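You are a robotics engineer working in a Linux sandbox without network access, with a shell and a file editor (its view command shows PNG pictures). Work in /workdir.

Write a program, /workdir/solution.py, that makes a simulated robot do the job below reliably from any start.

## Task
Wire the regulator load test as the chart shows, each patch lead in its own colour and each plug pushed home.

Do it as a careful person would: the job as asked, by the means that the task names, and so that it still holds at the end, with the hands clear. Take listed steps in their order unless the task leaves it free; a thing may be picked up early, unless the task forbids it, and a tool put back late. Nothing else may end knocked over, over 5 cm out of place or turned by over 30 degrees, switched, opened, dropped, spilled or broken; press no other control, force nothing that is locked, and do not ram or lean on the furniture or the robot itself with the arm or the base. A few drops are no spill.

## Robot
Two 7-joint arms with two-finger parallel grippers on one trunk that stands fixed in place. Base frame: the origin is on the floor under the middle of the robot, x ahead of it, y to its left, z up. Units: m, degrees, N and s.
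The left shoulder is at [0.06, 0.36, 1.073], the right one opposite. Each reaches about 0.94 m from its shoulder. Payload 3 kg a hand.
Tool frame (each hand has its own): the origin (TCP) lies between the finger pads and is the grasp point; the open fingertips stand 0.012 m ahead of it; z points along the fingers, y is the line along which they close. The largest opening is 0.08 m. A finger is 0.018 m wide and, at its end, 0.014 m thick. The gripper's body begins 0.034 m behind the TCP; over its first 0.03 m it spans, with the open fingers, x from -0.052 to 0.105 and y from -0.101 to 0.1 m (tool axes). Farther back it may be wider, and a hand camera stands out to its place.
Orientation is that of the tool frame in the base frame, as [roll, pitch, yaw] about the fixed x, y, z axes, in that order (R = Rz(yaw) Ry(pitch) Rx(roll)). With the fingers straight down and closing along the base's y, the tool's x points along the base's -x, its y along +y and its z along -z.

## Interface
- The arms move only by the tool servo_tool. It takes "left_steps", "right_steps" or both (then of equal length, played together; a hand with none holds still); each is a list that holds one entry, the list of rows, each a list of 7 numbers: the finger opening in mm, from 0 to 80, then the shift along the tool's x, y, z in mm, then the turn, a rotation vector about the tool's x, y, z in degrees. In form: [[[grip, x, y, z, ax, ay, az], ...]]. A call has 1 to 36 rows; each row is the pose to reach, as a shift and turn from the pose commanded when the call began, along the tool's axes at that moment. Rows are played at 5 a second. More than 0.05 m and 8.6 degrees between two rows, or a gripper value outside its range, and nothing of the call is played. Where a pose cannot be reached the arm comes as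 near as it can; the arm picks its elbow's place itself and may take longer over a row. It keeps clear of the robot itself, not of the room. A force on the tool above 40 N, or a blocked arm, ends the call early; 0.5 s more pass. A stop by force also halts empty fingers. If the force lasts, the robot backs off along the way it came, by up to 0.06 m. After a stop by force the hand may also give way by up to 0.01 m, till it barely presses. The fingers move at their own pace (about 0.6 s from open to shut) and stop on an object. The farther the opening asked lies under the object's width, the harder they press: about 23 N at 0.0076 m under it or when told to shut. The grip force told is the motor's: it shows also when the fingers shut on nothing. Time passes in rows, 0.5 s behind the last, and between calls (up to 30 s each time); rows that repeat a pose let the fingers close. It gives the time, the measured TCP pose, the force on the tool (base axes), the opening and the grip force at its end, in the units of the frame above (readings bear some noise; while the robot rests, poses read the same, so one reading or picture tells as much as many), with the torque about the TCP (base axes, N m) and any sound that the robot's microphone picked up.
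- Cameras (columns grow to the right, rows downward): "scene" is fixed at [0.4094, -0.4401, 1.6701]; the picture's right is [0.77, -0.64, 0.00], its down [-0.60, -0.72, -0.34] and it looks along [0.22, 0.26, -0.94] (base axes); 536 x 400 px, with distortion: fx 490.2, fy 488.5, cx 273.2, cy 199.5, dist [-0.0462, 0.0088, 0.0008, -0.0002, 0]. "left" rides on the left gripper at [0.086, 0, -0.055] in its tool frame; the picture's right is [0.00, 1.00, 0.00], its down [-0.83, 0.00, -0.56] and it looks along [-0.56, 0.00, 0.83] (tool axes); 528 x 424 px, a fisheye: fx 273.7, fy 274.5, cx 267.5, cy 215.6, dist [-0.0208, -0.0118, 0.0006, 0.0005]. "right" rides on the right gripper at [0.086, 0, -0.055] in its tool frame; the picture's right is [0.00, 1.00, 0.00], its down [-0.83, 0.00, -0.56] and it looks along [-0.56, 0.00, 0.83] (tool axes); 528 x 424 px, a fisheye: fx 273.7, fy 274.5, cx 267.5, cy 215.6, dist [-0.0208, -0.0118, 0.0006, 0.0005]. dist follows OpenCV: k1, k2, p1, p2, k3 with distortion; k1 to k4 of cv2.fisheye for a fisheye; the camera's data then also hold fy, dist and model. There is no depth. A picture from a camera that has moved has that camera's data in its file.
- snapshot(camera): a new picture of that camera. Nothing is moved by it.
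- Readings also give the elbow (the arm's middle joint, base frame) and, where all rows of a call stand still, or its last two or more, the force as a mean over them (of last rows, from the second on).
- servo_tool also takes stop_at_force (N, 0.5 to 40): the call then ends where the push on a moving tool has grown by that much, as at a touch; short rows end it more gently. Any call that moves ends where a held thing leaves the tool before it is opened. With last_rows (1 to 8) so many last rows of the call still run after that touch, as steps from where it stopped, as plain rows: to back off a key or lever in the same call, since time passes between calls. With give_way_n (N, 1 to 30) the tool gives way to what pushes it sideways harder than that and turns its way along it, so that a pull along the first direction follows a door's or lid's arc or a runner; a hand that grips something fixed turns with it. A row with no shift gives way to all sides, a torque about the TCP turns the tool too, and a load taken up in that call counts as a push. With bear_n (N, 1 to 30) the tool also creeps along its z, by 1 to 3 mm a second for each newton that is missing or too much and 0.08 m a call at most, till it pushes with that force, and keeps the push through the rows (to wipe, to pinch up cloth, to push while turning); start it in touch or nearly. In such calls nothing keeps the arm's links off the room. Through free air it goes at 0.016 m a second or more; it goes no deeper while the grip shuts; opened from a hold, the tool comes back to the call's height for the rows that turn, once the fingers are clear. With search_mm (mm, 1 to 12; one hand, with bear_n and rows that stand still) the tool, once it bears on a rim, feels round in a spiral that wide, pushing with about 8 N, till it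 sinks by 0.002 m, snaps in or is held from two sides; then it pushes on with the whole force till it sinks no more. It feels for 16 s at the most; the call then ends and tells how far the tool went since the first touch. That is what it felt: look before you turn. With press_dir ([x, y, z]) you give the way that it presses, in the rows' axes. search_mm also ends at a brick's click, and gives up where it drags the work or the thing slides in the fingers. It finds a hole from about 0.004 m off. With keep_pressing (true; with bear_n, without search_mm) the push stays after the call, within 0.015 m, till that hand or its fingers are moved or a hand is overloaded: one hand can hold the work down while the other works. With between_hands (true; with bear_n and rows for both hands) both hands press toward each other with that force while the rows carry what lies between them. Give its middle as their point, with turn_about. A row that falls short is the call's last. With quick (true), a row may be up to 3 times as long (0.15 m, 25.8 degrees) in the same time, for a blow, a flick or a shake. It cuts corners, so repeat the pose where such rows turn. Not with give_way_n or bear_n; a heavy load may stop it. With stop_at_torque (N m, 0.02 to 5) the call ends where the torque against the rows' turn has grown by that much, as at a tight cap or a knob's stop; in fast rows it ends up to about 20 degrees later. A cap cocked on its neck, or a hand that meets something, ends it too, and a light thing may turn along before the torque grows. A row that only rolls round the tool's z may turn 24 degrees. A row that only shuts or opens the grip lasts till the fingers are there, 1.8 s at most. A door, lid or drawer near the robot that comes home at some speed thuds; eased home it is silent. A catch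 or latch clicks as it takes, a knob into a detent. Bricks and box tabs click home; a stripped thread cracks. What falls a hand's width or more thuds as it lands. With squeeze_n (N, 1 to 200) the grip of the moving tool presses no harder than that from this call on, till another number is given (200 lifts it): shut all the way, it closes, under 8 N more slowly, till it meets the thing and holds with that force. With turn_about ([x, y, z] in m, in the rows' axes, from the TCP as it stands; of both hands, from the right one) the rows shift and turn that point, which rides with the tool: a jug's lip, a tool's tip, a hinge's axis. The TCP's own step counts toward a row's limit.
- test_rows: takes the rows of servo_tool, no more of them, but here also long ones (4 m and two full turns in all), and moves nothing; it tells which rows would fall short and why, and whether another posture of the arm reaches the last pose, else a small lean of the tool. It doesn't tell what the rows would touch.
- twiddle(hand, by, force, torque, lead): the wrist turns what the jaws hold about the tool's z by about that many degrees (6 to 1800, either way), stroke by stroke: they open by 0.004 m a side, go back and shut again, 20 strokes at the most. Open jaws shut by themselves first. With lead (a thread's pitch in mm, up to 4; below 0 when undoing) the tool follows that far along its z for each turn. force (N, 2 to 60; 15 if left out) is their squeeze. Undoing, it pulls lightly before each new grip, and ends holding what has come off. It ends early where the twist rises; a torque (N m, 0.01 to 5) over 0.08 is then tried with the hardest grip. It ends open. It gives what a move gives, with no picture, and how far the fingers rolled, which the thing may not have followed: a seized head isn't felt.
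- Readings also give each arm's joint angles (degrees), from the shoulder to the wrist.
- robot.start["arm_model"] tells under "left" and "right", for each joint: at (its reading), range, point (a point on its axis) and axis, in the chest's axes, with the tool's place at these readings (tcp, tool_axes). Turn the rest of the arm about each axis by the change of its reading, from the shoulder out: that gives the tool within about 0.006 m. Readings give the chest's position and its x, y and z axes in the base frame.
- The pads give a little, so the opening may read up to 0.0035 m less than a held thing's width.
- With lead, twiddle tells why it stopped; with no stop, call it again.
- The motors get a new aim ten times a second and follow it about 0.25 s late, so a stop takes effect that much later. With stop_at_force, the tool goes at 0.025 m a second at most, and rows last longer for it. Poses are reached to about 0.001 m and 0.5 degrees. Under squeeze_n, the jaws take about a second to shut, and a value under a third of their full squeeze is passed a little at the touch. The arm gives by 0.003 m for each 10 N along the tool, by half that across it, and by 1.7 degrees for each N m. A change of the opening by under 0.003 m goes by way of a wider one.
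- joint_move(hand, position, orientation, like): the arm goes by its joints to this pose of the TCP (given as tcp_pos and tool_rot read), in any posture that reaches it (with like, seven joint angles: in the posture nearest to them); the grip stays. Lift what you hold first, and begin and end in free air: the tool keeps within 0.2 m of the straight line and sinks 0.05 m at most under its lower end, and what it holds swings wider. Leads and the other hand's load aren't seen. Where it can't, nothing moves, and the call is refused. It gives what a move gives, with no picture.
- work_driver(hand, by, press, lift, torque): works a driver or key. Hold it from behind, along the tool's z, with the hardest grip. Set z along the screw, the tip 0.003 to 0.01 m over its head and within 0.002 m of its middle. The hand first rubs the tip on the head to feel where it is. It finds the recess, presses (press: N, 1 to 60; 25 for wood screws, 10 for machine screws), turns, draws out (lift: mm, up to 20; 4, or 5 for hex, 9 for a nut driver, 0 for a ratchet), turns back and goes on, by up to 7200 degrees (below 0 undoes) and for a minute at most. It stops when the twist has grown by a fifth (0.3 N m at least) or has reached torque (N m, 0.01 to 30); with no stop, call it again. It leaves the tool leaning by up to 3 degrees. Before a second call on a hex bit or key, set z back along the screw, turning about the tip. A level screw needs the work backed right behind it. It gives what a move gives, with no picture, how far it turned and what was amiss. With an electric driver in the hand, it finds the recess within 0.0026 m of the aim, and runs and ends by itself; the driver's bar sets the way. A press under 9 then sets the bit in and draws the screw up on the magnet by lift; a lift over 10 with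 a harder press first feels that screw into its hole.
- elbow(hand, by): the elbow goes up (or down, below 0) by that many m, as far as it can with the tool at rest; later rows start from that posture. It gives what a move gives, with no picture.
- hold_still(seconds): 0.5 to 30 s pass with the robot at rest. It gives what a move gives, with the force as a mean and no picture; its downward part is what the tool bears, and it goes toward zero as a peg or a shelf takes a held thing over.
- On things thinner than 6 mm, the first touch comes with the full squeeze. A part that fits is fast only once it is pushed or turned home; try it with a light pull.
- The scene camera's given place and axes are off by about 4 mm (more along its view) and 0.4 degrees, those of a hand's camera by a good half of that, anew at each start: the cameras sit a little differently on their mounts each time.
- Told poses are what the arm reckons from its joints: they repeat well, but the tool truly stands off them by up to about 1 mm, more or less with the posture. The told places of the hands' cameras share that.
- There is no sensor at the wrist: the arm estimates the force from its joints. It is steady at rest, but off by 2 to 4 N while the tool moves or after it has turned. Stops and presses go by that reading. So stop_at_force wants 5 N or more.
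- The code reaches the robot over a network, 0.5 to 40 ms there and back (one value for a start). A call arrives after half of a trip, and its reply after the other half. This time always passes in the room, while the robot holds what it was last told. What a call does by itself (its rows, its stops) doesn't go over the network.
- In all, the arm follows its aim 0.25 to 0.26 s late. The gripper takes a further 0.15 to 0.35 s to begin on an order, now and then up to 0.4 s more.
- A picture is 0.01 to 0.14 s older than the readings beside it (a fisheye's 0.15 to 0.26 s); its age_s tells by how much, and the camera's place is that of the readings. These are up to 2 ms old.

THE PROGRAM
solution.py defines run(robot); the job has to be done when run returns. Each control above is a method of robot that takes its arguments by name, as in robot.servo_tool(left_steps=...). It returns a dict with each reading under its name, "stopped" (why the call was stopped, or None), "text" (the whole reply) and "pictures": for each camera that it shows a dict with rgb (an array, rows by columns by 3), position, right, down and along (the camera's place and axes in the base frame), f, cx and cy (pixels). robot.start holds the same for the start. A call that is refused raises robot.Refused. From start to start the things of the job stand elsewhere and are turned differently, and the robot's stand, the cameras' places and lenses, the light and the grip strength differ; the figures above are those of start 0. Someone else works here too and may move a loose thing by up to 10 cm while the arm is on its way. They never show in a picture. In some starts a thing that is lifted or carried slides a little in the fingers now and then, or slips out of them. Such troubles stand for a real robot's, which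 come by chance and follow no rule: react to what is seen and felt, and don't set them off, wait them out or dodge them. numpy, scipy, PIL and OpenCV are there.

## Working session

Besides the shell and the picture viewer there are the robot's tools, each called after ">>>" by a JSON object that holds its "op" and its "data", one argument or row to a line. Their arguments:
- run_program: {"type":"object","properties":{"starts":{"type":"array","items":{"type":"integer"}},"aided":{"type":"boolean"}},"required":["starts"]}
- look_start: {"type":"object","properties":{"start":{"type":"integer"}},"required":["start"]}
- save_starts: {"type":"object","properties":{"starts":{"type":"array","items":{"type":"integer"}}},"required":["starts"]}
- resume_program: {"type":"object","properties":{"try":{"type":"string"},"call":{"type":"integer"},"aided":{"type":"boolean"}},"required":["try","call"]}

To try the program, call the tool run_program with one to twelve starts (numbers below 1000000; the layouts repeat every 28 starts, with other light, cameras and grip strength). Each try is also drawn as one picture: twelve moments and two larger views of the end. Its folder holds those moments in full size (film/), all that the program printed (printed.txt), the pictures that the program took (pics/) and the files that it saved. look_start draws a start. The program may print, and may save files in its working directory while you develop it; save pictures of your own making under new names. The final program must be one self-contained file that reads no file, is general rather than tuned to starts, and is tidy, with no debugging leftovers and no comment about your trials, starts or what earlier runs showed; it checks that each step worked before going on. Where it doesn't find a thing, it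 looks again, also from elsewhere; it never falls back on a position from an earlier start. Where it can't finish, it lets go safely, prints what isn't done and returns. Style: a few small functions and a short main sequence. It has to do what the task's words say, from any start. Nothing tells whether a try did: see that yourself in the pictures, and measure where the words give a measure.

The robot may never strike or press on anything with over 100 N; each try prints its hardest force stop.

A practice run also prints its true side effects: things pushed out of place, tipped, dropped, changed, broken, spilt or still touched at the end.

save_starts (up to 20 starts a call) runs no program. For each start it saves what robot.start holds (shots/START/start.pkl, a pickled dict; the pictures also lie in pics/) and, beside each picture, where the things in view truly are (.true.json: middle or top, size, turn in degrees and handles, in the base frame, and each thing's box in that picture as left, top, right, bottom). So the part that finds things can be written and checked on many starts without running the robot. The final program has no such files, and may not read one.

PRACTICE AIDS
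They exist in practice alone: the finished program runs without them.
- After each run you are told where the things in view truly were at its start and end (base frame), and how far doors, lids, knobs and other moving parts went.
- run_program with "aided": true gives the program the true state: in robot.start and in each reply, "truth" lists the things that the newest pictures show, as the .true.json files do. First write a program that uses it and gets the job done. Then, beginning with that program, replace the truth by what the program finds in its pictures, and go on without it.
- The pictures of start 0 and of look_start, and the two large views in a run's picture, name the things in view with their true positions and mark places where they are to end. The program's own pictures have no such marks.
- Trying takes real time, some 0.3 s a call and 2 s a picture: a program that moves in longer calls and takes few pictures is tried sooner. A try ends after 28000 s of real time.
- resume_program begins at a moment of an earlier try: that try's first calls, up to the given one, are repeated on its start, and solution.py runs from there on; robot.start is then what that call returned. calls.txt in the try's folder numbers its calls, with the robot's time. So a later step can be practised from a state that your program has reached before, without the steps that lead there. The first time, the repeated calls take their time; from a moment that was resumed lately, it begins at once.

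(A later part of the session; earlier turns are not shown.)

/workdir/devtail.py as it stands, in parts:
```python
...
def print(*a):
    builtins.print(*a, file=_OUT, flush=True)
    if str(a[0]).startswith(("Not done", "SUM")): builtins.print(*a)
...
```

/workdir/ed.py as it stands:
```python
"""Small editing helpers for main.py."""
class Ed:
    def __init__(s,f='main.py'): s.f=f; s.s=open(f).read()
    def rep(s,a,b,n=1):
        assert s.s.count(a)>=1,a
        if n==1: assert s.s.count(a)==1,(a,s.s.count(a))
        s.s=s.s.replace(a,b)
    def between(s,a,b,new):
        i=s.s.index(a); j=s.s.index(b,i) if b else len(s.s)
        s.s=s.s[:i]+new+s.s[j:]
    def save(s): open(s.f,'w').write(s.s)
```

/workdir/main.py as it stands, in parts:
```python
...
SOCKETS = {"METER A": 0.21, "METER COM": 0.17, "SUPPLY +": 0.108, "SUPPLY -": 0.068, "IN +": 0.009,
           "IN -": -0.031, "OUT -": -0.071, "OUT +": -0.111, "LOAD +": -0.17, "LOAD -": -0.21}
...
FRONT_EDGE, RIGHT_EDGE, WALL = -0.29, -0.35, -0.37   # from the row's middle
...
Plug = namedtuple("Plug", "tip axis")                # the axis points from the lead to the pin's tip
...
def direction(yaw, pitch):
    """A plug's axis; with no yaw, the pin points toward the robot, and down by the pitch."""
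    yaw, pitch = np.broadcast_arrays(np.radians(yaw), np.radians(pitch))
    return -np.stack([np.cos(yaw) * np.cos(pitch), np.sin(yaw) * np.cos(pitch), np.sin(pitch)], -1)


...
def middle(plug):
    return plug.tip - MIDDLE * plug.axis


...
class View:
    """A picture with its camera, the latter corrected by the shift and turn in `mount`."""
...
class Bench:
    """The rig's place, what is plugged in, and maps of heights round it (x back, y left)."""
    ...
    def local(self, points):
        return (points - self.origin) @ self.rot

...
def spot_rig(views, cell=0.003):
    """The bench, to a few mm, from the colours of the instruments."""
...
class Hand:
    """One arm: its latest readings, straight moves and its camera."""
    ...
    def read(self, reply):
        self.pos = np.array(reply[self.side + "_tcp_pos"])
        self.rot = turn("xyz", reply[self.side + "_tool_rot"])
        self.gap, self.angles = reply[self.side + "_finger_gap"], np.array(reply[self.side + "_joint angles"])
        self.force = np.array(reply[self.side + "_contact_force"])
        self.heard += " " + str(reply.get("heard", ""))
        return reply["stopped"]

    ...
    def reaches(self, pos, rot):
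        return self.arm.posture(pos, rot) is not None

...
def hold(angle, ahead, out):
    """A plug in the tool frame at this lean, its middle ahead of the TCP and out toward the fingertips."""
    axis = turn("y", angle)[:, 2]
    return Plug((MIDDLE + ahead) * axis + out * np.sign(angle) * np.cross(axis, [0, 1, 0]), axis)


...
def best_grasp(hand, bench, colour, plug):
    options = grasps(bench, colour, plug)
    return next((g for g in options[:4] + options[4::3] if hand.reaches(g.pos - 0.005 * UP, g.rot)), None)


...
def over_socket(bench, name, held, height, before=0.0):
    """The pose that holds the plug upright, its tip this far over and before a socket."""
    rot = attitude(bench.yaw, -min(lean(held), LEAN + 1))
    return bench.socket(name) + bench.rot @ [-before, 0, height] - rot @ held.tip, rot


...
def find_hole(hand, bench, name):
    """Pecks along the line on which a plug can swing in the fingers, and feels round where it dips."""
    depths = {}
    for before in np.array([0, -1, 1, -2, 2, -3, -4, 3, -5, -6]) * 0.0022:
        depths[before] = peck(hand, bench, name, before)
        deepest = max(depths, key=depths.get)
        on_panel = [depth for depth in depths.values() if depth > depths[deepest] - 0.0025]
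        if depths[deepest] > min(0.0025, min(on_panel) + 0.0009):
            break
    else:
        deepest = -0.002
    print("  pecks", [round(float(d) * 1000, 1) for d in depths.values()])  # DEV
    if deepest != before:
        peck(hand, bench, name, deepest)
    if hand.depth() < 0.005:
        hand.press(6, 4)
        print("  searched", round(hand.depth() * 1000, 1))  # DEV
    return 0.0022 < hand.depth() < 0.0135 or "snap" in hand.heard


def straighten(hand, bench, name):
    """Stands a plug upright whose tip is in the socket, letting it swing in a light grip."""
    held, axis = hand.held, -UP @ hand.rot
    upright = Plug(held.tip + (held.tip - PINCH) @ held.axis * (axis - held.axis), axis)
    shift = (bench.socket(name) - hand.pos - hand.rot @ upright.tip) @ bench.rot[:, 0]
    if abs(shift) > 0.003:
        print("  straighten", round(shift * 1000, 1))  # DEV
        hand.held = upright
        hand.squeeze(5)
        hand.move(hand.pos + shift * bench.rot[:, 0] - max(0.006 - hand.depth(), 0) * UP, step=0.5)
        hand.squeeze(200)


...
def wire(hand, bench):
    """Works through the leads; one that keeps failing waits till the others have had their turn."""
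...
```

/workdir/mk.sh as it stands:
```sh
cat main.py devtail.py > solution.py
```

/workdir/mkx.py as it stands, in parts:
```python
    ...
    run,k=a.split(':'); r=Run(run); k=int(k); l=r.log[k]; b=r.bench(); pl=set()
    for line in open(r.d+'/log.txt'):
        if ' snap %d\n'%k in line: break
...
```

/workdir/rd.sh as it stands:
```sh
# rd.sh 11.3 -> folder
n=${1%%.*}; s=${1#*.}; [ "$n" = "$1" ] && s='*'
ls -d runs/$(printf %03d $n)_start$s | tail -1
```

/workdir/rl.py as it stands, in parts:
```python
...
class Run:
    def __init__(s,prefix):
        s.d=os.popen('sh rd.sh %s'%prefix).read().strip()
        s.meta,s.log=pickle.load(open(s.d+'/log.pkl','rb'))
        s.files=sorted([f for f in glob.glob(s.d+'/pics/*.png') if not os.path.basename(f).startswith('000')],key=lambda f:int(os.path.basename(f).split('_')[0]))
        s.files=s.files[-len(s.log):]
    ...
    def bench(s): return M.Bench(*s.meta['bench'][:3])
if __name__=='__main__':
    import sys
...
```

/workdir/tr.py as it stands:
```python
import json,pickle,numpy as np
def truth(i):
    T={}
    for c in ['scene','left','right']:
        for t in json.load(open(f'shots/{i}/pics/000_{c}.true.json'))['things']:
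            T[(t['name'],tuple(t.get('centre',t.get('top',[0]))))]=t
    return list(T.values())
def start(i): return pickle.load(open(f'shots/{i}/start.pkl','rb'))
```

```bash
cd /workdir && sed -i 's/    for _ in range(2):\n        wire/XX/' main.py && python3 - <<'E'
from ed import Ed
e=Ed(); e.rep("    for _ in range(2):\n        wire(","    for _ in range(3):\n        wire("); e.save()
E
cat > t14.py <<'E'
import sys,numpy as np, main as M
from main import *
from tr import *
class R: pass
for i in range(28):
    S=start(i); r=R(); r.start=S; h=Hand(r,'right'); b=spot_rig([View(p) for p in S['pictures'].values()])
    b=Bench(round((b.origin[0]-.014)/.05)*.05+.014,round((b.origin[1]+.03)/.05)*.05-.03,0); h.arm.wall=b.origin[1]+WALL
    out=[]
    for t in truth(i):
        if 'plug' in t['name']:
            ax=direction(t['yaw']+90,90-t['tilt']); p=Plug(np.array(t['centre'])+0.027*ax,ax); l=b.local(middle(p))
            if l[1]<-0.2 or l[0]>-0.085 or l[1]>0.27:
                g=best_grasp(h,b,t['name'].split()[0],p)
                out.append('%s(%.2f,%.2f,%d) %s'%(t['name'][:3],l[0],l[1],t['yaw']+90,'NONE' if g is None else '%.1f'%g.cost))
    held=hold(40,0.005,0.0086)
    print(i,b.origin[:2].round(3),' '.join(out),[n for n in SOCKETS if not h.reaches(*over_socket(b,n,held,0.018))],[n for n in SOCKETS if not h.reaches(*over_socket(b,n,held,-0.024))])
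E
python3 t14.py
```

```text
0 [ 0.714 -0.28 ] yel(-0.08,0.23,-3) 0.6 yel(-0.08,0.19,-2) 0.6 blu(-0.10,-0.23,30) 0.4 [] []
1 [ 0.664 -0.18 ] yel(-0.19,0.27,-10) 0.0 blu(-0.16,-0.23,-23) 0.2 [] []
2 [ 0.664 -0.28 ] blu(-0.18,-0.23,37) 0.0 blu(-0.15,-0.27,37) 0.0 [] []
3 [ 0.764 -0.18 ] blu(-0.11,-0.26,-26) 1.2 blu(-0.13,-0.30,-26) 3.7 [] []
4 [ 0.764 -0.18 ] blu(-0.08,-0.26,-1) 0.4 blu(-0.08,-0.30,-1) 5.6 [] []
5 [ 0.664 -0.23 ] gre(-0.08,0.08,8) 0.6 blu(-0.17,-0.21,-37) 0.4 blu(-0.20,-0.24,-37) 0.8 [] []
6 [ 0.664 -0.23 ] blu(-0.14,-0.23,-17) 0.0 blu(-0.16,-0.27,-17) 2.5 [] []
7 [ 0.714 -0.23 ] blu(-0.08,-0.24,-38) 0.8 blu(-0.10,-0.27,-38) 1.2 [] []
8 [ 0.764 -0.18 ] yel(-0.11,0.31,-6) 1.0 blu(-0.22,-0.22,-22) 0.0 blu(-0.23,-0.26,-22) 1.2 [] []
9 [ 0.764 -0.18 ] blu(-0.11,-0.22,22) 0.4 blu(-0.09,-0.26,22) 0.6 [] []
10 [ 0.764 -0.18 ] blu(-0.08,-0.27,-37) 1.2 blu(-0.11,-0.30,-37) 2.9 [] []
11 [ 0.664 -0.28 ] blu(-0.11,-0.23,2) 0.4 [] []
12 [ 0.714 -0.28 ] blu(-0.08,-0.22,28) 0.6 [] []
13 [ 0.764 -0.18 ] blu(-0.11,-0.22,-9) 0.4 blu(-0.12,-0.26,-9) 2.2 [] []
14 [ 0.714 -0.18 ] blu(-0.07,-0.19,-29) 0.6 blu(-0.09,-0.23,-29) 0.6 [] []
15 [ 0.764 -0.18 ] yel(-0.14,0.28,10) 0.8 blu(-0.18,-0.22,33) 0.0 blu(-0.15,-0.26,33) 0.0 [] []
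16 [ 0.764 -0.18 ] blu(-0.18,-0.25,27) 0.0 blu(-0.16,-0.29,27) 1.7 [] []
17 [ 0.764 -0.18 ] yel(-0.14,0.27,-40) 0.2 blu(-0.17,-0.21,36) 0.0 [] []
18 [ 0.764 -0.18 ] blu(-0.16,-0.21,8) 0.0 blu(-0.15,-0.25,8) 0.0 [] []
19 [ 0.764 -0.18 ] blu(-0.15,-0.25,-16) 1.0 blu(-0.16,-0.30,-16) 4.1 [] []
20 [ 0.764 -0.18 ] yel(-0.08,0.20,33) 0.8 blu(-0.14,-0.23,20) 0.0 blu(-0.12,-0.27,20) 1.7 [] []
21 [ 0.714 -0.18 ] yel(-0.11,0.33,28) 1.0 yel(-0.09,0.29,28) 0.8 blu(-0.11,-0.25,5) 0.4 blu(-0.11,-0.29,5) 4.3 [] []
22 [ 0.764 -0.18 ] blu(-0.08,-0.18,1) 0.6 blu(-0.08,-0.23,1) 0.6 [] []
23 [ 0.714 -0.18 ] yel(-0.14,0.28,-38) 0.0 [] []
24 [ 0.664 -0.18 ] yel(-0.18,0.29,-21) 0.0 blu(-0.17,-0.22,1) 0.0 blu(-0.17,-0.27,1) 1.7 [] []
25 [ 0.714 -0.23 ] yel(-0.13,0.27,-22) 0.0 blu(-0.16,-0.23,-33) 0.6 [] []
26 [ 0.714 -0.28 ] blu(-0.10,-0.24,-29) 0.6 blu(-0.12,-0.27,-29) 1.6 [] []
27 [ 0.764 -0.18 ] yel(-0.11,0.28,-29) 0.8 blu(-0.22,-0.21,-6) 0.0 [] []
```

```bash
cd /workdir && sh mk.sh
```

```text
(no output)
```

>>> {"op": "run_program", "data": {
  "starts": [2,5,8,10,4,7,9,12],
  "aided": true
}}

```text
start 2: the program ran to its end; ended at 1642 s after 1050 calls; force stops 1, the hardest at 40 N; side effects: none; picture: runs/020_start2/film.png
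truly, at the start (base frame, m): yellow patch lead middle [0.605, -0.115, 0.753]; yellow patch plug middle [0.545, -0.139, 0.756], turned -91.0 degrees; yellow patch plug middle [0.544, -0.183, 0.756], turned -91.0 degrees; green patch lead middle [0.573, -0.209, 0.755]; green patch plug middle [0.543, -0.233, 0.756], turned -86.0 degrees; green patch plug middle [0.546, -0.277, 0.756], turned -86.0 degrees; black patch lead middle [0.547, -0.288, 0.753]; black patch plug middle [0.457, -0.269, 0.756], turned -99.0 degrees; black patch plug middle [0.45, -0.313, 0.756], turned -99.0 degrees; red patch lead middle [0.543, -0.389, 0.753]; red patch plug middle [0.449, -0.364, 0.756], turned -92.0 degrees; red patch plug middle [0.448, -0.408, 0.756], turned -92.0 degrees; blue patch lead middle [0.572, -0.476, 0.753]; blue patch plug middle [0.483, -0.516, 0.756], turned -53.0 degrees; blue patch plug middle [0.51, -0.551, 0.756], turned -53.0 degrees; logic analyser middle [0.54, 0.13, 0.758], turned 7.0 degrees
truly, at the end (base frame, m): yellow patch lead middle [0.7, -0.182, 0.847]; yellow patch plug middle [0.664, -0.11, 0.799], turned 132.0 degrees; yellow patch plug middle [0.664, -0.271, 0.799], turned -89.0 degrees; green patch lead middle [0.672, -0.409, 0.819]; green patch plug middle [0.664, -0.391, 0.799], turned -89.0 degrees; green patch plug middle [0.664, -0.45, 0.799], turned -89.0 degrees; black patch lead middle [0.713, -0.256, 0.849]; black patch plug middle [0.664, -0.212, 0.799], turned -180.0 degrees; black patch plug middle [0.664, -0.311, 0.799], turned -89.0 degrees; red patch lead middle [0.698, -0.137, 0.826]; red patch plug middle [0.664, -0.07, 0.799], turned 90.0 degrees; red patch plug middle [0.664, -0.172, 0.8], turned -90.0 degrees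; blue patch lead middle [0.649, -0.398, 0.818]; blue patch plug middle [0.664, -0.351, 0.799], turned -1.0 degrees; blue patch plug middle [0.664, -0.49, 0.799], turned 90.0 degrees; brown kit box left front ear middle [0.481, 0.441, 0.751], turned to -0.0 degrees (shut 90.0, open 0.0)
truly, parts that move: brown kit box left front ear turns from 90 (shut) to 0 (open) degrees: -0 at the start, -0 to -0 on the way, -0 at the end
SUM z [0.8] 10
SUM cpu 144 calls 1050 pics 116 bla+ bla- bla- bla- bla- bla- bla+ red+ red+ yel+ yel+ gre+ gre+ blu- blu+ blu- blu+

start 5: the program ran to its end; ended at 1526 s after 1000 calls; force stops 0; side effects: none; picture: runs/020_start5/film.png
truly, at the start (base frame, m): yellow patch lead middle [0.614, 0.003, 0.756]; yellow patch plug middle [0.573, 0.022, 0.756], turned -96.0 degrees; yellow patch plug middle [0.568, -0.022, 0.756], turned -96.0 degrees; green patch lead middle [0.618, -0.113, 0.757]; green patch plug middle [0.573, -0.109, 0.756], turned -82.0 degrees; green patch plug middle [0.58, -0.153, 0.756], turned -82.0 degrees; black patch lead middle [0.558, -0.249, 0.754]; black patch plug middle [0.475, -0.196, 0.756], turned -110.0 degrees; black patch plug middle [0.463, -0.238, 0.756], turned -109.0 degrees; red patch lead middle [0.564, -0.299, 0.754]; red patch plug middle [0.474, -0.295, 0.756], turned -78.0 degrees; red patch plug middle [0.466, -0.324, 0.756], turned -84.0 degrees; blue patch lead middle [0.555, -0.51, 0.753]; blue patch plug middle [0.492, -0.435, 0.756], turned -127.0 degrees; blue patch plug middle [0.466, -0.471, 0.756], turned -127.0 degrees; fuse pack middle [0.66, 0.175, 0.758], turned -4.0 degrees
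truly, at the end (base frame, m): yellow patch lead middle [0.67, -0.125, 0.841]; yellow patch plug middle [0.664, -0.06, 0.799], turned -91.0 degrees; yellow patch plug middle [0.664, -0.221, 0.799], turned -90.0 degrees; green patch lead middle [0.659, -0.345, 0.828]; green patch plug middle [0.664, -0.4, 0.799], turned -134.0 degrees; green patch plug middle [0.664, -0.341, 0.8], turned -46.0 degrees; black patch lead middle [0.66, -0.174, 0.814]; black patch plug middle [0.664, -0.162, 0.799], turned -136.0 degrees; black patch plug middle [0.664, -0.261, 0.799], turned -92.0 degrees; red patch lead middle [0.669, -0.101, 0.818]; red patch plug middle [0.664, -0.122, 0.802], turned -134.0 degrees; red patch plug middle [0.664, -0.02, 0.799], turned 134.0 degrees; blue patch lead middle [0.654, -0.35, 0.815]; blue patch plug middle [0.664, -0.301, 0.799], turned -89.0 degrees; blue patch plug middle [0.664, -0.44, 0.799], turned 90.0 degrees; brown kit box left front ear middle [0.481, 0.491, 0.751], turned to -0.0 degrees (shut 90.0, open 0.0)
truly, parts that move: brown kit box left front ear turns from 90 (shut) to 0 (open) degrees: -0 at the start, -0 to -0 on the way, -0 at the end
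SUM z [0.8, 0.802] 10
SUM cpu 112 calls 1000 pics 101 bla+ bla+ red+ red- red+ yel+ yel+ gre- gre+ gre+ blu+ blu+

start 8: the program ran to its end; ended at 1590 s after 1062 calls; force stops 0; side effects: none; picture: runs/020_start8/film.png
truly, at the start (base frame, m): yellow patch lead middle [0.743, 0.104, 0.753]; yellow patch plug middle [0.651, 0.134, 0.756], turned -96.0 degrees; yellow patch plug middle [0.646, 0.09, 0.756], turned -96.0 degrees; green patch lead middle [0.662, -0.123, 0.753]; green patch plug middle [0.592, -0.058, 0.756], turned -124.0 degrees; green patch plug middle [0.567, -0.095, 0.756], turned -124.0 degrees; black patch lead middle [0.684, -0.19, 0.753]; black patch plug middle [0.611, -0.138, 0.756], turned -94.0 degrees; black patch plug middle [0.608, -0.182, 0.756], turned -94.0 degrees; red patch lead middle [0.643, -0.208, 0.756]; red patch plug middle [0.545, -0.23, 0.756], turned -56.0 degrees; red patch plug middle [0.57, -0.266, 0.756], turned -56.0 degrees; blue patch lead middle [0.626, -0.453, 0.753]; blue patch plug middle [0.547, -0.397, 0.756], turned -112.0 degrees; blue patch plug middle [0.53, -0.438, 0.756], turned -112.0 degrees; logic analyser middle [0.64, 0.23, 0.758], turned 7.0 degrees
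truly, at the end (base frame, m): yellow patch lead middle [0.757, -0.113, 0.823]; yellow patch plug middle [0.764, -0.01, 0.799], turned 119.0 degrees; yellow patch plug middle [0.764, -0.171, 0.799], turned -93.0 degrees; green patch lead middle [0.766, -0.322, 0.807]; green patch plug middle [0.764, -0.291, 0.799], turned -90.0 degrees; green patch plug middle [0.764, -0.35, 0.799], turned 0.0 degrees; black patch lead middle [0.762, -0.147, 0.83]; black patch plug middle [0.764, -0.112, 0.799], turned -179.0 degrees; black patch plug middle [0.764, -0.211, 0.799], turned -92.0 degrees; red patch lead middle [0.812, -0.024, 0.851]; red patch plug middle [0.764, 0.03, 0.799], turned -135.0 degrees; red patch plug middle [0.764, -0.072, 0.799], turned -90.0 degrees; blue patch lead middle [0.769, -0.305, 0.826]; blue patch plug middle [0.764, -0.251, 0.799], turned -90.0 degrees; blue patch plug middle [0.764, -0.39, 0.799], turned 46.0 degrees; brown kit box inner wall middle [0.537, 0.43, 0.751], turned to 0.0 degrees (shut 90.0, open 0.0)
truly, parts that move: brown kit box inner wall turns from 90 (shut) to 0 (open) degrees: 0 at the start, 0 to 0 on the way, 0 at the end
SUM z [] 10
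SUM cpu 131 calls 1062 pics 115 bla+ bla+ red+ red+ yel+ yel+ gre- gre+ gre+ blu+ blu+ bla- bla+

start 10: the program ran to its end; ended at 2028 s after 1334 calls; force stops 14, the hardest at 76 N; side effects: none; picture: runs/020_start10/film.png
truly, at the start (base frame, m): yellow patch lead middle [0.646, -0.041, 0.753]; yellow patch plug middle [0.568, 0.018, 0.756], turned -114.0 degrees; yellow patch plug middle [0.55, -0.023, 0.756], turned -114.0 degrees; green patch lead middle [0.693, -0.142, 0.755]; green patch plug middle [0.629, -0.068, 0.756], turned -113.0 degrees; green patch plug middle [0.612, -0.107, 0.756], turned -114.0 degrees; black patch lead middle [0.702, -0.184, 0.754]; black patch plug middle [0.636, -0.16, 0.756], turned -102.0 degrees; black patch plug middle [0.627, -0.203, 0.756], turned -102.0 degrees; red patch lead middle [0.699, -0.29, 0.753]; red patch plug middle [0.632, -0.274, 0.756], turned -109.0 degrees; red patch plug middle [0.618, -0.315, 0.756], turned -109.0 degrees; blue patch lead middle [0.692, -0.465, 0.774]; blue patch plug middle [0.682, -0.445, 0.756], turned -127.0 degrees; blue patch plug middle [0.655, -0.48, 0.756], turned -127.0 degrees; logic analyser middle [0.64, 0.23, 0.758], turned 7.0 degrees
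truly, at the end (base frame, m): yellow patch lead middle [0.755, -0.106, 0.817]; yellow patch plug middle [0.764, -0.01, 0.799], turned 136.0 degrees; yellow patch plug middle [0.764, -0.171, 0.799], turned -89.0 degrees; green patch lead middle [0.771, -0.305, 0.816]; green patch plug middle [0.764, -0.291, 0.802], turned -90.0 degrees; green patch plug middle [0.764, -0.35, 0.799], turned 135.0 degrees; black patch lead middle [0.782, -0.148, 0.864]; black patch plug middle [0.764, -0.112, 0.799], turned -90.0 degrees; black patch plug middle [0.764, -0.211, 0.799], turned -89.0 degrees; red patch lead middle [0.791, 0.01, 0.853]; red patch plug middle [0.764, 0.03, 0.799], turned -90.0 degrees; red patch plug middle [0.764, -0.072, 0.799], turned -89.0 degrees; blue patch lead middle [0.778, -0.302, 0.839]; blue patch plug middle [0.764, -0.39, 0.799], turned -46.0 degrees; blue patch plug middle [0.764, -0.251, 0.799], turned -90.0 degrees; brown kit box inner wall middle [0.537, 0.43, 0.751], turned to 0.0 degrees (shut 90.0, open 0.0)
truly, parts that move: brown kit box inner wall turns from 90 (shut) to 0 (open) degrees: 0 at the start, 0 to 0 on the way, 0 at the end
SUM z [0.802] 10
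SUM cpu 144 calls 1334 pics 134 bla+ bla+ red+ red- red+ yel+ yel+ gre- gre+ gre+ blu- blu- blu- blu- blu- blu- blu- blu- blu- blu- blu- blu- blu- blu- blu- blu- blu- blu- blu- blu- blu- blu- blu- blu+ blu+

start 4: the program ran to its end; ended at 2193 s after 1530 calls; force stops 1, the hardest at 40 N; side effects: none; picture: runs/020_start4/film.png
truly, at the start (base frame, m): yellow patch lead middle [0.669, 0.024, 0.753]; yellow patch plug middle [0.58, 0.063, 0.756], turned -102.0 degrees; yellow patch plug middle [0.572, 0.02, 0.756], turned -100.0 degrees; green patch lead middle [0.63, -0.034, 0.753]; green patch plug middle [0.533, -0.029, 0.756], turned -79.0 degrees; green patch plug middle [0.541, -0.072, 0.756], turned -79.0 degrees; black patch lead middle [0.721, -0.18, 0.759]; black patch plug middle [0.652, -0.185, 0.756], turned -74.0 degrees; black patch plug middle [0.665, -0.227, 0.756], turned -74.0 degrees; red patch lead middle [0.62, -0.194, 0.753]; red patch plug middle [0.524, -0.209, 0.756], turned -68.0 degrees; red patch plug middle [0.541, -0.25, 0.756], turned -68.0 degrees; blue patch lead middle [0.775, -0.463, 0.753]; blue patch plug middle [0.681, -0.439, 0.756], turned -91.0 degrees; blue patch plug middle [0.68, -0.483, 0.756], turned -91.0 degrees; logic analyser middle [0.64, 0.23, 0.758], turned 7.0 degrees
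truly, at the end (base frame, m): yellow patch lead middle [0.742, -0.108, 0.821]; yellow patch plug middle [0.764, -0.01, 0.799], turned 90.0 degrees; yellow patch plug middle [0.764, -0.171, 0.799], turned 180.0 degrees; green patch lead middle [0.814, -0.32, 0.836]; green patch plug middle [0.764, -0.291, 0.799], turned -180.0 degrees; green patch plug middle [0.764, -0.35, 0.799], turned -90.0 degrees; black patch lead middle [0.737, -0.143, 0.804]; black patch plug middle [0.764, -0.112, 0.799], turned -86.0 degrees; black patch plug middle [0.764, -0.211, 0.799], turned 52.0 degrees; red patch lead middle [0.77, -0.03, 0.819]; red patch plug middle [0.764, 0.03, 0.799], turned 47.0 degrees; red patch plug middle [0.764, -0.072, 0.799], turned 44.0 degrees; blue patch lead middle [0.775, -0.463, 0.753]; blue patch plug middle [0.682, -0.455, 0.756], turned -82.0 degrees; blue patch plug middle [0.68, -0.485, 0.756], turned -85.0 degrees; brown kit box inner wall middle [0.537, 0.43, 0.751], turned to 0.0 degrees (shut 90.0, open 0.0)
truly, parts that move: brown kit box inner wall turns from 90 (shut) to 0 (open) degrees: 0 at the start, 0 to 0 on the way, 0 at the end
Not done: the blue lead isn't plugged into OUT -.
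Not done: the blue lead isn't plugged into LOAD -.
SUM z [0.756, 0.756] 10
SUM cpu 138 calls 1530 pics 123 bla+ bla+ red- red- red- red+ red+ yel- yel+ yel- yel+ gre- gre+ gre+ blu- blu- blu- blu- blu- blu- blu- blu- blu- blu-

start 7: the program ran to its end; ended at 1893 s after 1346 calls; force stops 9, the hardest at 48 N; side effects: none; picture: runs/020_start7/film.png
truly, at the start (base frame, m): yellow patch lead middle [0.579, -0.007, 0.753]; yellow patch plug middle [0.482, -0.007, 0.756], turned -77.0 degrees; yellow patch plug middle [0.492, -0.05, 0.756], turned -77.0 degrees; green patch lead middle [0.653, -0.144, 0.754]; green patch plug middle [0.588, -0.115, 0.756], turned -108.0 degrees; green patch plug middle [0.574, -0.156, 0.756], turned -108.0 degrees; black patch lead middle [0.635, -0.236, 0.753]; black patch plug middle [0.547, -0.207, 0.756], turned -90.0 degrees; black patch plug middle [0.547, -0.251, 0.756], turned -90.0 degrees; red patch lead middle [0.597, -0.34, 0.753]; red patch plug middle [0.507, -0.302, 0.756], turned -100.0 degrees; red patch plug middle [0.5, -0.346, 0.756], turned -100.0 degrees; blue patch lead middle [0.696, -0.543, 0.753]; blue patch plug middle [0.635, -0.467, 0.756], turned -128.0 degrees; blue patch plug middle [0.608, -0.501, 0.756], turned -128.0 degrees; logic analyser middle [0.59, 0.18, 0.758], turned 7.0 degrees
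truly, at the end (base frame, m): yellow patch lead middle [0.714, -0.174, 0.837]; yellow patch plug middle [0.714, -0.06, 0.8], turned 134.0 degrees; yellow patch plug middle [0.714, -0.221, 0.799], turned -90.0 degrees; green patch lead middle [0.736, -0.345, 0.86]; green patch plug middle [0.714, -0.341, 0.799], turned -90.0 degrees; green patch plug middle [0.714, -0.4, 0.799], turned -90.0 degrees; black patch lead middle [0.743, -0.215, 0.824]; black patch plug middle [0.714, -0.162, 0.799], turned -179.0 degrees; black patch plug middle [0.714, -0.26, 0.799], turned -89.0 degrees; red patch lead middle [0.747, -0.051, 0.819]; red patch plug middle [0.714, -0.02, 0.799], turned -90.0 degrees; red patch plug middle [0.714, -0.122, 0.799], turned -13.0 degrees; blue patch lead middle [0.696, -0.543, 0.753]; blue patch plug middle [0.635, -0.467, 0.756], turned -128.0 degrees; blue patch plug middle [0.608, -0.501, 0.756], turned -128.0 degrees; brown kit box left front ear middle [0.531, 0.491, 0.751], turned to -0.0 degrees (shut 90.0, open 0.0)
truly, parts that move: brown kit box left front ear turns from 90 (shut) to 0 (open) degrees: -0 at the start, -0 to -0 on the way, -0 at the end
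Not done: the blue lead isn't plugged into OUT -.
Not done: the blue lead isn't plugged into LOAD -.
SUM z [0.756, 0.756, 0.8] 10
SUM cpu 129 calls 1346 pics 115 bla+ bla+ red- red- red+ red- red- red- red- yel+ yel+ gre+ gre+ blu- blu- blu- blu- blu- blu- blu- red- red+ blu- blu- blu-

start 9: the program ran to its end; ended at 2686 s after 2008 calls; force stops 0; side effects: none; picture: runs/020_start9/film.png
truly, at the start (base frame, m): yellow patch lead middle [0.702, 0.121, 0.753]; yellow patch plug middle [0.61, 0.087, 0.756], turned -57.0 degrees; yellow patch plug middle [0.635, 0.051, 0.756], turned -57.0 degrees; green patch lead middle [0.704, -0.079, 0.753]; green patch plug middle [0.635, -0.039, 0.756], turned -99.0 degrees; green patch plug middle [0.628, -0.082, 0.756], turned -99.0 degrees; black patch lead middle [0.673, -0.175, 0.753]; black patch plug middle [0.586, -0.131, 0.756], turned -104.0 degrees; black patch plug middle [0.575, -0.174, 0.756], turned -104.0 degrees; red patch lead middle [0.668, -0.257, 0.753]; red patch plug middle [0.571, -0.249, 0.756], turned -81.0 degrees; red patch plug middle [0.577, -0.293, 0.756], turned -81.0 degrees; blue patch lead middle [0.714, -0.382, 0.754]; blue patch plug middle [0.654, -0.402, 0.756], turned -68.0 degrees; blue patch plug middle [0.671, -0.442, 0.756], turned -68.0 degrees; logic analyser middle [0.64, 0.23, 0.758], turned 7.0 degrees
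truly, at the end (base frame, m): yellow patch lead middle [0.774, -0.072, 0.845]; yellow patch plug middle [0.764, -0.01, 0.799], turned 0.0 degrees; yellow patch plug middle [0.764, -0.171, 0.799], turned 92.0 degrees; green patch lead middle [0.761, -0.317, 0.82]; green patch plug middle [0.764, -0.35, 0.799], turned -135.0 degrees; green patch plug middle [0.764, -0.291, 0.799], turned 46.0 degrees; black patch lead middle [0.815, -0.159, 0.839]; black patch plug middle [0.764, -0.112, 0.799], turned -135.0 degrees; black patch plug middle [0.764, -0.211, 0.799], turned -45.0 degrees; red patch lead middle [0.757, -0.048, 0.812]; red patch plug middle [0.764, 0.03, 0.799], turned 108.0 degrees; red patch plug middle [0.764, -0.072, 0.799], turned 179.0 degrees; blue patch lead middle [0.755, -0.293, 0.811]; blue patch plug middle [0.764, -0.251, 0.799], turned -89.0 degrees; blue patch plug middle [0.764, -0.39, 0.799], turned 45.0 degrees; brown kit box inner wall middle [0.537, 0.43, 0.751], turned to 0.0 degrees (shut 90.0, open 0.0)
truly, parts that move: brown kit box inner wall turns from 90 (shut) to 0 (open) degrees: 0 at the start, 0 to 0 on the way, 0 at the end
SUM z [] 10
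SUM cpu 133 calls 2008 pics 130 bla- bla+ bla+ red- red+ red+ yel- yel+ yel- yel+ gre- gre- gre- gre- gre- gre- gre+ blu+ blu+ gre+

start 12: the program ran to its end; ended at 3588 s after 2152 calls; force stops 1, the hardest at 40 N; side effects: none; picture: runs/020_start12/film.png
truly, at the start (base frame, m): yellow patch lead middle [0.608, -0.115, 0.754]; yellow patch plug middle [0.537, -0.041, 0.756], turned -126.0 degrees; yellow patch plug middle [0.529, -0.072, 0.756], turned -135.0 degrees; green patch lead middle [0.586, -0.135, 0.755]; green patch plug middle [0.497, -0.115, 0.757], turned 72.0 degrees; green patch plug middle [0.496, -0.163, 0.756], turned 114.0 degrees; black patch lead middle [0.583, -0.253, 0.753]; black patch plug middle [0.486, -0.254, 0.756], turned -76.0 degrees; black patch plug middle [0.496, -0.297, 0.756], turned -76.0 degrees; red patch lead middle [0.6, -0.368, 0.753]; red patch plug middle [0.508, -0.336, 0.756], turned -96.0 degrees; red patch plug middle [0.504, -0.38, 0.756], turned -96.0 degrees; blue patch lead middle [0.664, -0.442, 0.755]; blue patch plug middle [0.613, -0.466, 0.756], turned -62.0 degrees; blue patch plug middle [0.633, -0.505, 0.756], turned -62.0 degrees; logic analyser middle [0.59, 0.13, 0.758], turned 7.0 degrees
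truly, at the end (base frame, m): yellow patch lead middle [0.702, -0.2, 0.816]; yellow patch plug middle [0.714, -0.11, 0.799], turned 89.0 degrees; yellow patch plug middle [0.714, -0.271, 0.799], turned -90.0 degrees; green patch lead middle [0.721, -0.453, 0.819]; green patch plug middle [0.714, -0.391, 0.799], turned 45.0 degrees; green patch plug middle [0.714, -0.45, 0.799], turned -180.0 degrees; black patch lead middle [0.757, -0.265, 0.817]; black patch plug middle [0.714, -0.212, 0.799], turned -179.0 degrees; black patch plug middle [0.714, -0.311, 0.799], turned -92.0 degrees; red patch lead middle [0.764, -0.12, 0.844]; red patch plug middle [0.714, -0.07, 0.799], turned -135.0 degrees; red patch plug middle [0.714, -0.172, 0.799], turned -90.0 degrees; blue patch lead middle [0.705, -0.439, 0.826]; blue patch plug middle [0.714, -0.351, 0.8], turned -142.0 degrees; blue patch plug middle [0.714, -0.49, 0.802], turned 142.0 degrees; brown kit box left front ear middle [0.531, 0.441, 0.751], turned to -0.0 degrees (shut 90.0, open 0.0)
truly, parts that move: brown kit box left front ear turns from 90 (shut) to 0 (open) degrees: -0 at the start, -0 to -0 on the way, -0 at the end
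SUM z [0.8, 0.802] 10
SUM cpu 319 calls 2152 pics 268 bla+ bla+ red+ red+ yel+ yel+ gre+ gre- gre- gre- gre- gre- gre- blu+ blu- blu- blu- blu- blu- blu+ gre- gre- gre- gre- gre- gre- gre- gre+ gre- gre+ blu- blu+ blu+
```

```bash
cd /workdir && cat > at.py <<'E'
"""at.py RUN [all|a-b] : one line per (failed) attempt."""
import sys,re,os
def attempts(run):
    d=os.popen('sh rd.sh %s'%run).read().strip(); out=[]; cur=[]; snap=0; s0=0
    def nums(l): return re.findall(r'-?\d+\.?\d*(?:e-?\d+)?',l)
    for l in open(d+'/log.txt'):
        l=l.rstrip(); w=l.split()
        if not w: continue
        if l.startswith('    #'):
            if w[1]=='snap': snap=int(w[2])
            else:
                if 'pop' in w: cur.append('POP')
                if 'thud' in l: cur.append('THUD')
                if 'stopped' in l and not re.search('as much as was asked|search_mm',l): cur.append('STOP'+w[0]+':'+l.split('hand):')[-1][:28].strip().replace(' ','_'))
            continue
        if w[0]=='==':
            out.append((w[-1]=='True',f'[{s0}-{snap}] {w[1][:3]} '+' '.join(cur))); cur=[]; s0=snap+1
        elif 'ranked' in w:
            m=re.findall(r'\(\[(.*?)\], \[(.*?)\]\)',l)
            cur.append('R'+''.join('(%s;%s)'%(','.join(str(round(float(x)*1000)) for x in a.split(',')),','.join(str(round(float(x))) for x in b.split(','))) for a,b in m))
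        elif w[0]=='grasp': cur.append('G%s/g%s/l%s/t%s'%(w[2][:-1],w[-5],w[-3],w[-1]))
        elif w[0]=='close': cur.append('C'+w[2][1:])
        elif w[0]=='TRUE' and w[1] in('close','held'):
            n=nums(l); cur.append('e(%s;p%d/%s)'%(','.join(str(round(float(x))) for x in n[:3]),round(float(n[3])),n[4]))
        elif w[0]=='lay': cur.append('lay')
        elif w[0]=='held':
            n=nums(l); cur.append('H%s(%s)/%s(%s)'%(n[0][1:4],n[1],n[5][1:4],n[8]))
        elif w[0]=='pecks': cur.append('pk'+','.join(nums(l)))
        elif w[0] in('searched','straighten'): cur.append(w[0][:3]+w[1])
        elif w[0]=='pushed': n=nums(l); cur.append('push%s:%s:%s%s'%(n[0],n[1],round(float(n[4])),'S'*('snap' in l)))
        elif w[0]=='BLOCKED': cur.append('BLOCKED:'+'>'.join(re.findall(r"'(\w+)'",l)[-3:]))
        elif w[0]=='seating': cur.append('%s:%s/%s/%s'%(w[1][:3],w[2][1:],w[3][:3],w[4]))
        elif w[0] not in('cand','TRUE','calib','SUM'): cur.append(re.sub(r'np.float64|\s+','',l)[:40])
    out.append((False,f'[{s0}-{snap}] end '+' '.join(cur)))
    return out
if __name__=='__main__':
  for run in sys.argv[1].split(','):
    print('---',run); prev=None
    for k,(ok,t) in enumerate(attempts(run)):
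        a=sys.argv[2] if len(sys.argv)>2 else ''
        if '-' in a:
            x,y=map(int,a.split('-')); show=x<=k<=y
        else: show=a=='all' or not ok or re.search('POP|THUD|STOP|CAUGHT|BLOCKED',t)
        if show: print(k,'+' if ok else '-',t[:int(os.environ.get('W',330))])
E
python3 at.py 20.2,20.5,20.8,20.4
```

```text
--- 20.2
1 - [14-20] bla R R(-112,396,757;-158,7) G5.9/g64/l86/t-10 C.55 e(24,412,-1;p0/7) G3.4/g34/l80/t10 C.44
2 - [21-26] bla R(-133,-11,759;23,14) G8.4/g60/l93/t-30 C.58 e(0,0,0;p7/7) G7.2/g64/l66/t10 C.49
3 - [27-33] bla R R(-111,389,763;-137,22) G4.3/g22/l-58/t-10 C.52 e(25,412,-1;p5/7) G5.0/g65/l91/t-10 C.55 e(25,412,-1;p0/7) G5.0/g65/l90/t0 STOP#225:the_force_on_the_tool_passe
4 - [34-40] bla R(-137,-4,766;-3,-10) G0.7/g22/l70/t30 C.58 e(-1,0,1;p6/7) G6.0/g45/l82/t0 C.57 e(-1,0,1;p8/7) G6.2/g44/l89/t-10 lay H.55(-9.5)/.57(-22.5) e(1,-1,1;p83/88) lay
5 - [41-42] bla POP H.64(-0.4)/.57(2.7) e(-2,-1,0;p90/89) pk1.0,-0.5 push9:15.6:18S
13 - [86-91] blu R(-179,-235,756;37,0)(-153,-270,755;37,1) G0.5/g22/l60/t30 C.79 e(-1,0,0;p0/0) G0.2/g22/l40/t50 H.58(-0.4)/.52(1.0) e(0,-1,1;p90/86) pk-0.1,6.4 str-3.5 push15:9.6:9 push15:12.0:4 H.60(-2.3)/.54(4.0) e(-1,-1,0;p90/90) pk6.9 push15:13.7:23 push15:16.4:26 lay
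15 - [98-102] blu R(-102,-118,757;39,-1) G1.0/g22/l91/t0 C.79 e(0,0,0;p0/0) G1.0/g22/l90/t0 lay STOP#966:the_arm_was_blocked_(forear BLOCKED:plug_in>carry>go STOP#967:the_arm_was_blocked_(forear CAUGHT(-0.14,(-0.20898051481548507),0.92 STOP#968:the_arm_was_blocked_(forear lay
17 - [109-115] end bla:.79/1.0/0.0 bla:.81/1.0/-0.2 red:.67/nan/-0.6 red:.64/1.0/-0.2 yel:.55/1.0/-0.8 yel:.67/1.0/-0.2 gre:.61/1.0/-0.6 gre:.67/1.0/1.2 blu:.68/1.0/0.0 blu:.66/nan/-0.2
--- 20.5
3 - [26-29] red R(-67,92,775;15,57) G0.0/g22/l43/t-10 C.63 e(5,0,9;p66/33) G0.0/g22/l44/t-20
7 - [50-55] gre R(-88,121,756;8,0)(-81,75,756;12,-2) G0.6/g22/l70/t20 C.76 e(0,0,0;p0/0) G0.6/g22/l70/t20 lay H.51(0.9)/.45(-2.3) e(-1,0,0;p90/89) pk5.7 push15:10.5:5 push15:11.7:4 H.51(-1.9)/.45(5.0) e(-3,0,1;p90/90) pk0.7,-0.6 sea10.0 push15:10.0:9 push15:11.2:4 lay
12 - [81-100] end bla:.8/1.0/0.2 bla:.81/1.0/-0.4 red:.66/nan/-0.4 red:.56/1.0/0.2 yel:.54/1.0/-0.4 yel:.67/1.0/0.0 gre:.61/1.0/2.0 push15:14.7:4 gre:.68/1.0/1.0 blu:.63/1.0/0.0 blu:.68/nan/-1.0 bla:.8/1.0/0.0 bla:.81/1.0/-0.4 red:.65/nan/-0.4 red:.55/1.0/-0.2 yel:.53/1.0/-0.6 yel:.66/1.0/-0.4 gre:.62/1.0/2.6 push15:13.4:5 gre:.69/1.
--- 20.8
6 - [45-52] gre R(-172,119,758;-31,-2)(-193,90,757;-30,-3) G1.8/g22/l63/t30 C.76 e(1,0,0;p0/0) G2.4/g27/l40/t50 C.77 e(0,0,2;p-1/0) G1.9/g22/l61/t30 C.75 e(1,0,0;p0/0)
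11 - [79-93] bla bla:.68/0.3/-0.8 bla:.75/1.0/-0.6 red:.63/nan/-0.8 red:.68/1.0/-0.8 yel:.5/1.0/-1.2 yel:.61/1.0/-0.4 gre:.55/0.9/1.0 gre:.64/1.0/1.2 blu:.63/1.0/-0.2 blu:.62/nan/-0.4 R R(226,160,774;44,-18) R R(-1,68,806;27,89) G0.0/g22/l41/t-40 C.57 e(-1,-1,4;p89/90) G0.0/g22/l39/t-40 lay BLOCKED:lean_over>set_on_table>go POP CAUGH
13 - [102-114] end bla:.57/1.0/7.2 push15:8.6:5 bla:.76/1.0/-0.6 red:.62/nan/-0.8 red:.61/1.0/-1.4 yel:.49/1.0/-1.2 yel:.67/1.0/-0.2 gre:.55/0.9/1.2 gre:.65/1.0/1.2 blu:.63/1.0/0.0 blu:.62/nan/-0.4 bla:.63/1.0/-0.4 bla:.77/1.0/-0.6 red:.62/nan/-1.0 red:.65/1.0/-1.4 yel:.49/1.0/-1.2 yel:.66/1.0/-0.4 gre:.55/0.9/1.0 gre:.64/1.0/1.0 blu
--- 20.4
2 - [19-24] red R(-218,-67,756;29,-1)(-238,-28,756;28,-1) G0.0/g22/l41/t50 C.8 e(2,-1,0;p0/0) G0.0/g22/l40/t50 H.54(-0.0)/.49(1.3) e(0,-1,1;p90/90) pk0.1,-0.5,-0.4,-0.4,-0.5,-0.6,-0.4,-0.4,-0.3,-0.6 sea10.0 push15:9.9:6 push15:9.5:4 H.57(0.3)/.52(4.4) e(0,-1,0;p90/90) pk7.4 push15:10.9:6 push15:14.3:10 lay
3 - [25-30] red R(-130,115,756;-92,1)(-162,79,756;-6,-1) G0.0/g22/l39/t50 C.7 e(1,-2,0;p0/0) G0.0/g22/l40/t50 H.53(1.0)/.47(1.4) e(0,-1,1;p90/89) pk1.2,-0.3 sea11.2 push15:11.2:2 push15:10.5:4 H.57(0.5)/.50(0.4) e(1,-2,0;p90/89) pk0.9,-0.4 push15:10.1:7 push15:10.3:4 lay
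4 - [31-36] red R(-137,117,758;57,8)(-225,219,757;4,-1) G0.3/g22/l52/t30 C.77 e(1,0,-1;p12/8) G0.3/g22/l58/t20 lay H.54(0.3)/.49(-0.7) e(0,-2,0;p90/89) pk0.9,-0.7 sea9.8 push15:9.9:4 push15:10.8:2 H.52(-1.6)/.46(-1.3) e(0,-2,1;p90/89) pk0.8,-0.7 sea9.6 push15:9.6:5 push15:10.5:4 lay
7 - [50-55] yel R(-180,243,756;-12,0)(-187,183,756;-9,-1) G0.2/g22/l51/t40 C.76 e(2,-2,0;p0/0) G0.2/g22/l50/t40 lay H.56(1.6)/.50(-0.5) e(0,-1,0;p88/87) pk2.0,1.0 push15:10.0:5 push15:10.8:6 H.56(-1.1)/.51(-0.9) e(1,-1,0;p90/90) pk0.8,-0.6 push15:12.9:22 push15:16.2:29 lay
9 - [63-68] yel R(-119,63,756;-36,0) G0.6/g22/l70/t20 C.76 e(2,-2,0;p0/0) G0.6/g22/l70/t20 lay H.59(4.7)/.53(1.9) e(0,-2,0;p90/90) pk1.6,0.1 sea10.5 push15:10.5:6 push15:10.2:5 H.58(-0.3)/.52(1.9) e(0,-1,0;p90/90) pk1.2,-0.3 push15:5.6:6 push15:8.0:0 lay
11 - [76-83] gre R(-221,110,756;-9,-1)(-222,135,756;8,0) G4.7/g34/l41/t50 C.78 e(2,-2,0;p0/0) G4.8/g65/l90/t0 C.74 e(2,-1,0;p0/0) G4.9/g34/l40/t50 C.77 e(2,-2,0;p0/0)
14 - [96-97] blu R(-79,-274,756;9,0)(-81,-303,755;-1,0) G6.4/g65/l90/t0 STOP#1408:the_force_on_the_tool_passe BLOCKED:go>travel>travel
15 - [98-101] blu R(-79,-274,756;8,0)(-81,-303,755;-1,0) G6.9/g65/l49/t40 C.78 e(1,-1,1;p5/0) G7.3/g64/l40/t40
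16 - [102-103] blu R(-80,-274,756;9,0)(-81,-305,756;5,0) G5.4/g65/l90/t0 BLOCKED:look_closely>look_closely>go
17 - [104-105] blu R(-80,-274,756;9,0)(-82,-305,756;5,0) G5.5/g65/l90/t0 BLOCKED:look_closely>look_closely>go
18 - [106-107] blu R(-80,-274,756;8,-1)(-82,-305,756;5,-1) G5.7/g65/l91/t0 BLOCKED:look_closely>look_closely>go
19 - [108-107] blu 
20 - [108-109] blu R(-80,-274,756;8,0)(-82,-305,756;5,0) G5.4/g65/l91/t0 BLOCKED:look_closely>look_closely>go
21 - [110-111] blu R(-79,-274,756;9,0)(-82,-305,756;5,0) G5.8/g65/l91/t0 BLOCKED:look_closely>look_closely>go
22 - [112-113] blu R(-79,-274,755;9,0)(-81,-305,755;5,-1) G6.3/g65/l90/t0 BLOCKED:look_closely>look_closely>go
23 - [114-115] blu R(-79,-274,756;9,0)(-81,-305,756;5,0) G5.3/g65/l90/t0 BLOCKED:look_closely>look_closely>go
24 - [116-122] end bla:.78/1.0/0.2 bla:.79/1.0/-0.2 red:.65/nan/-0.2 red:.64/0.8/0.0 yel:.54/1.0/-0.4 yel:.62/1.0/0.2 gre:.65/1.0/1.4 gre:.65/1.0/1.4 Notdone:theblueleadisn'tpluggedintoOUT-. Notdone:theblueleadisn'tpluggedintoLOAD-
```

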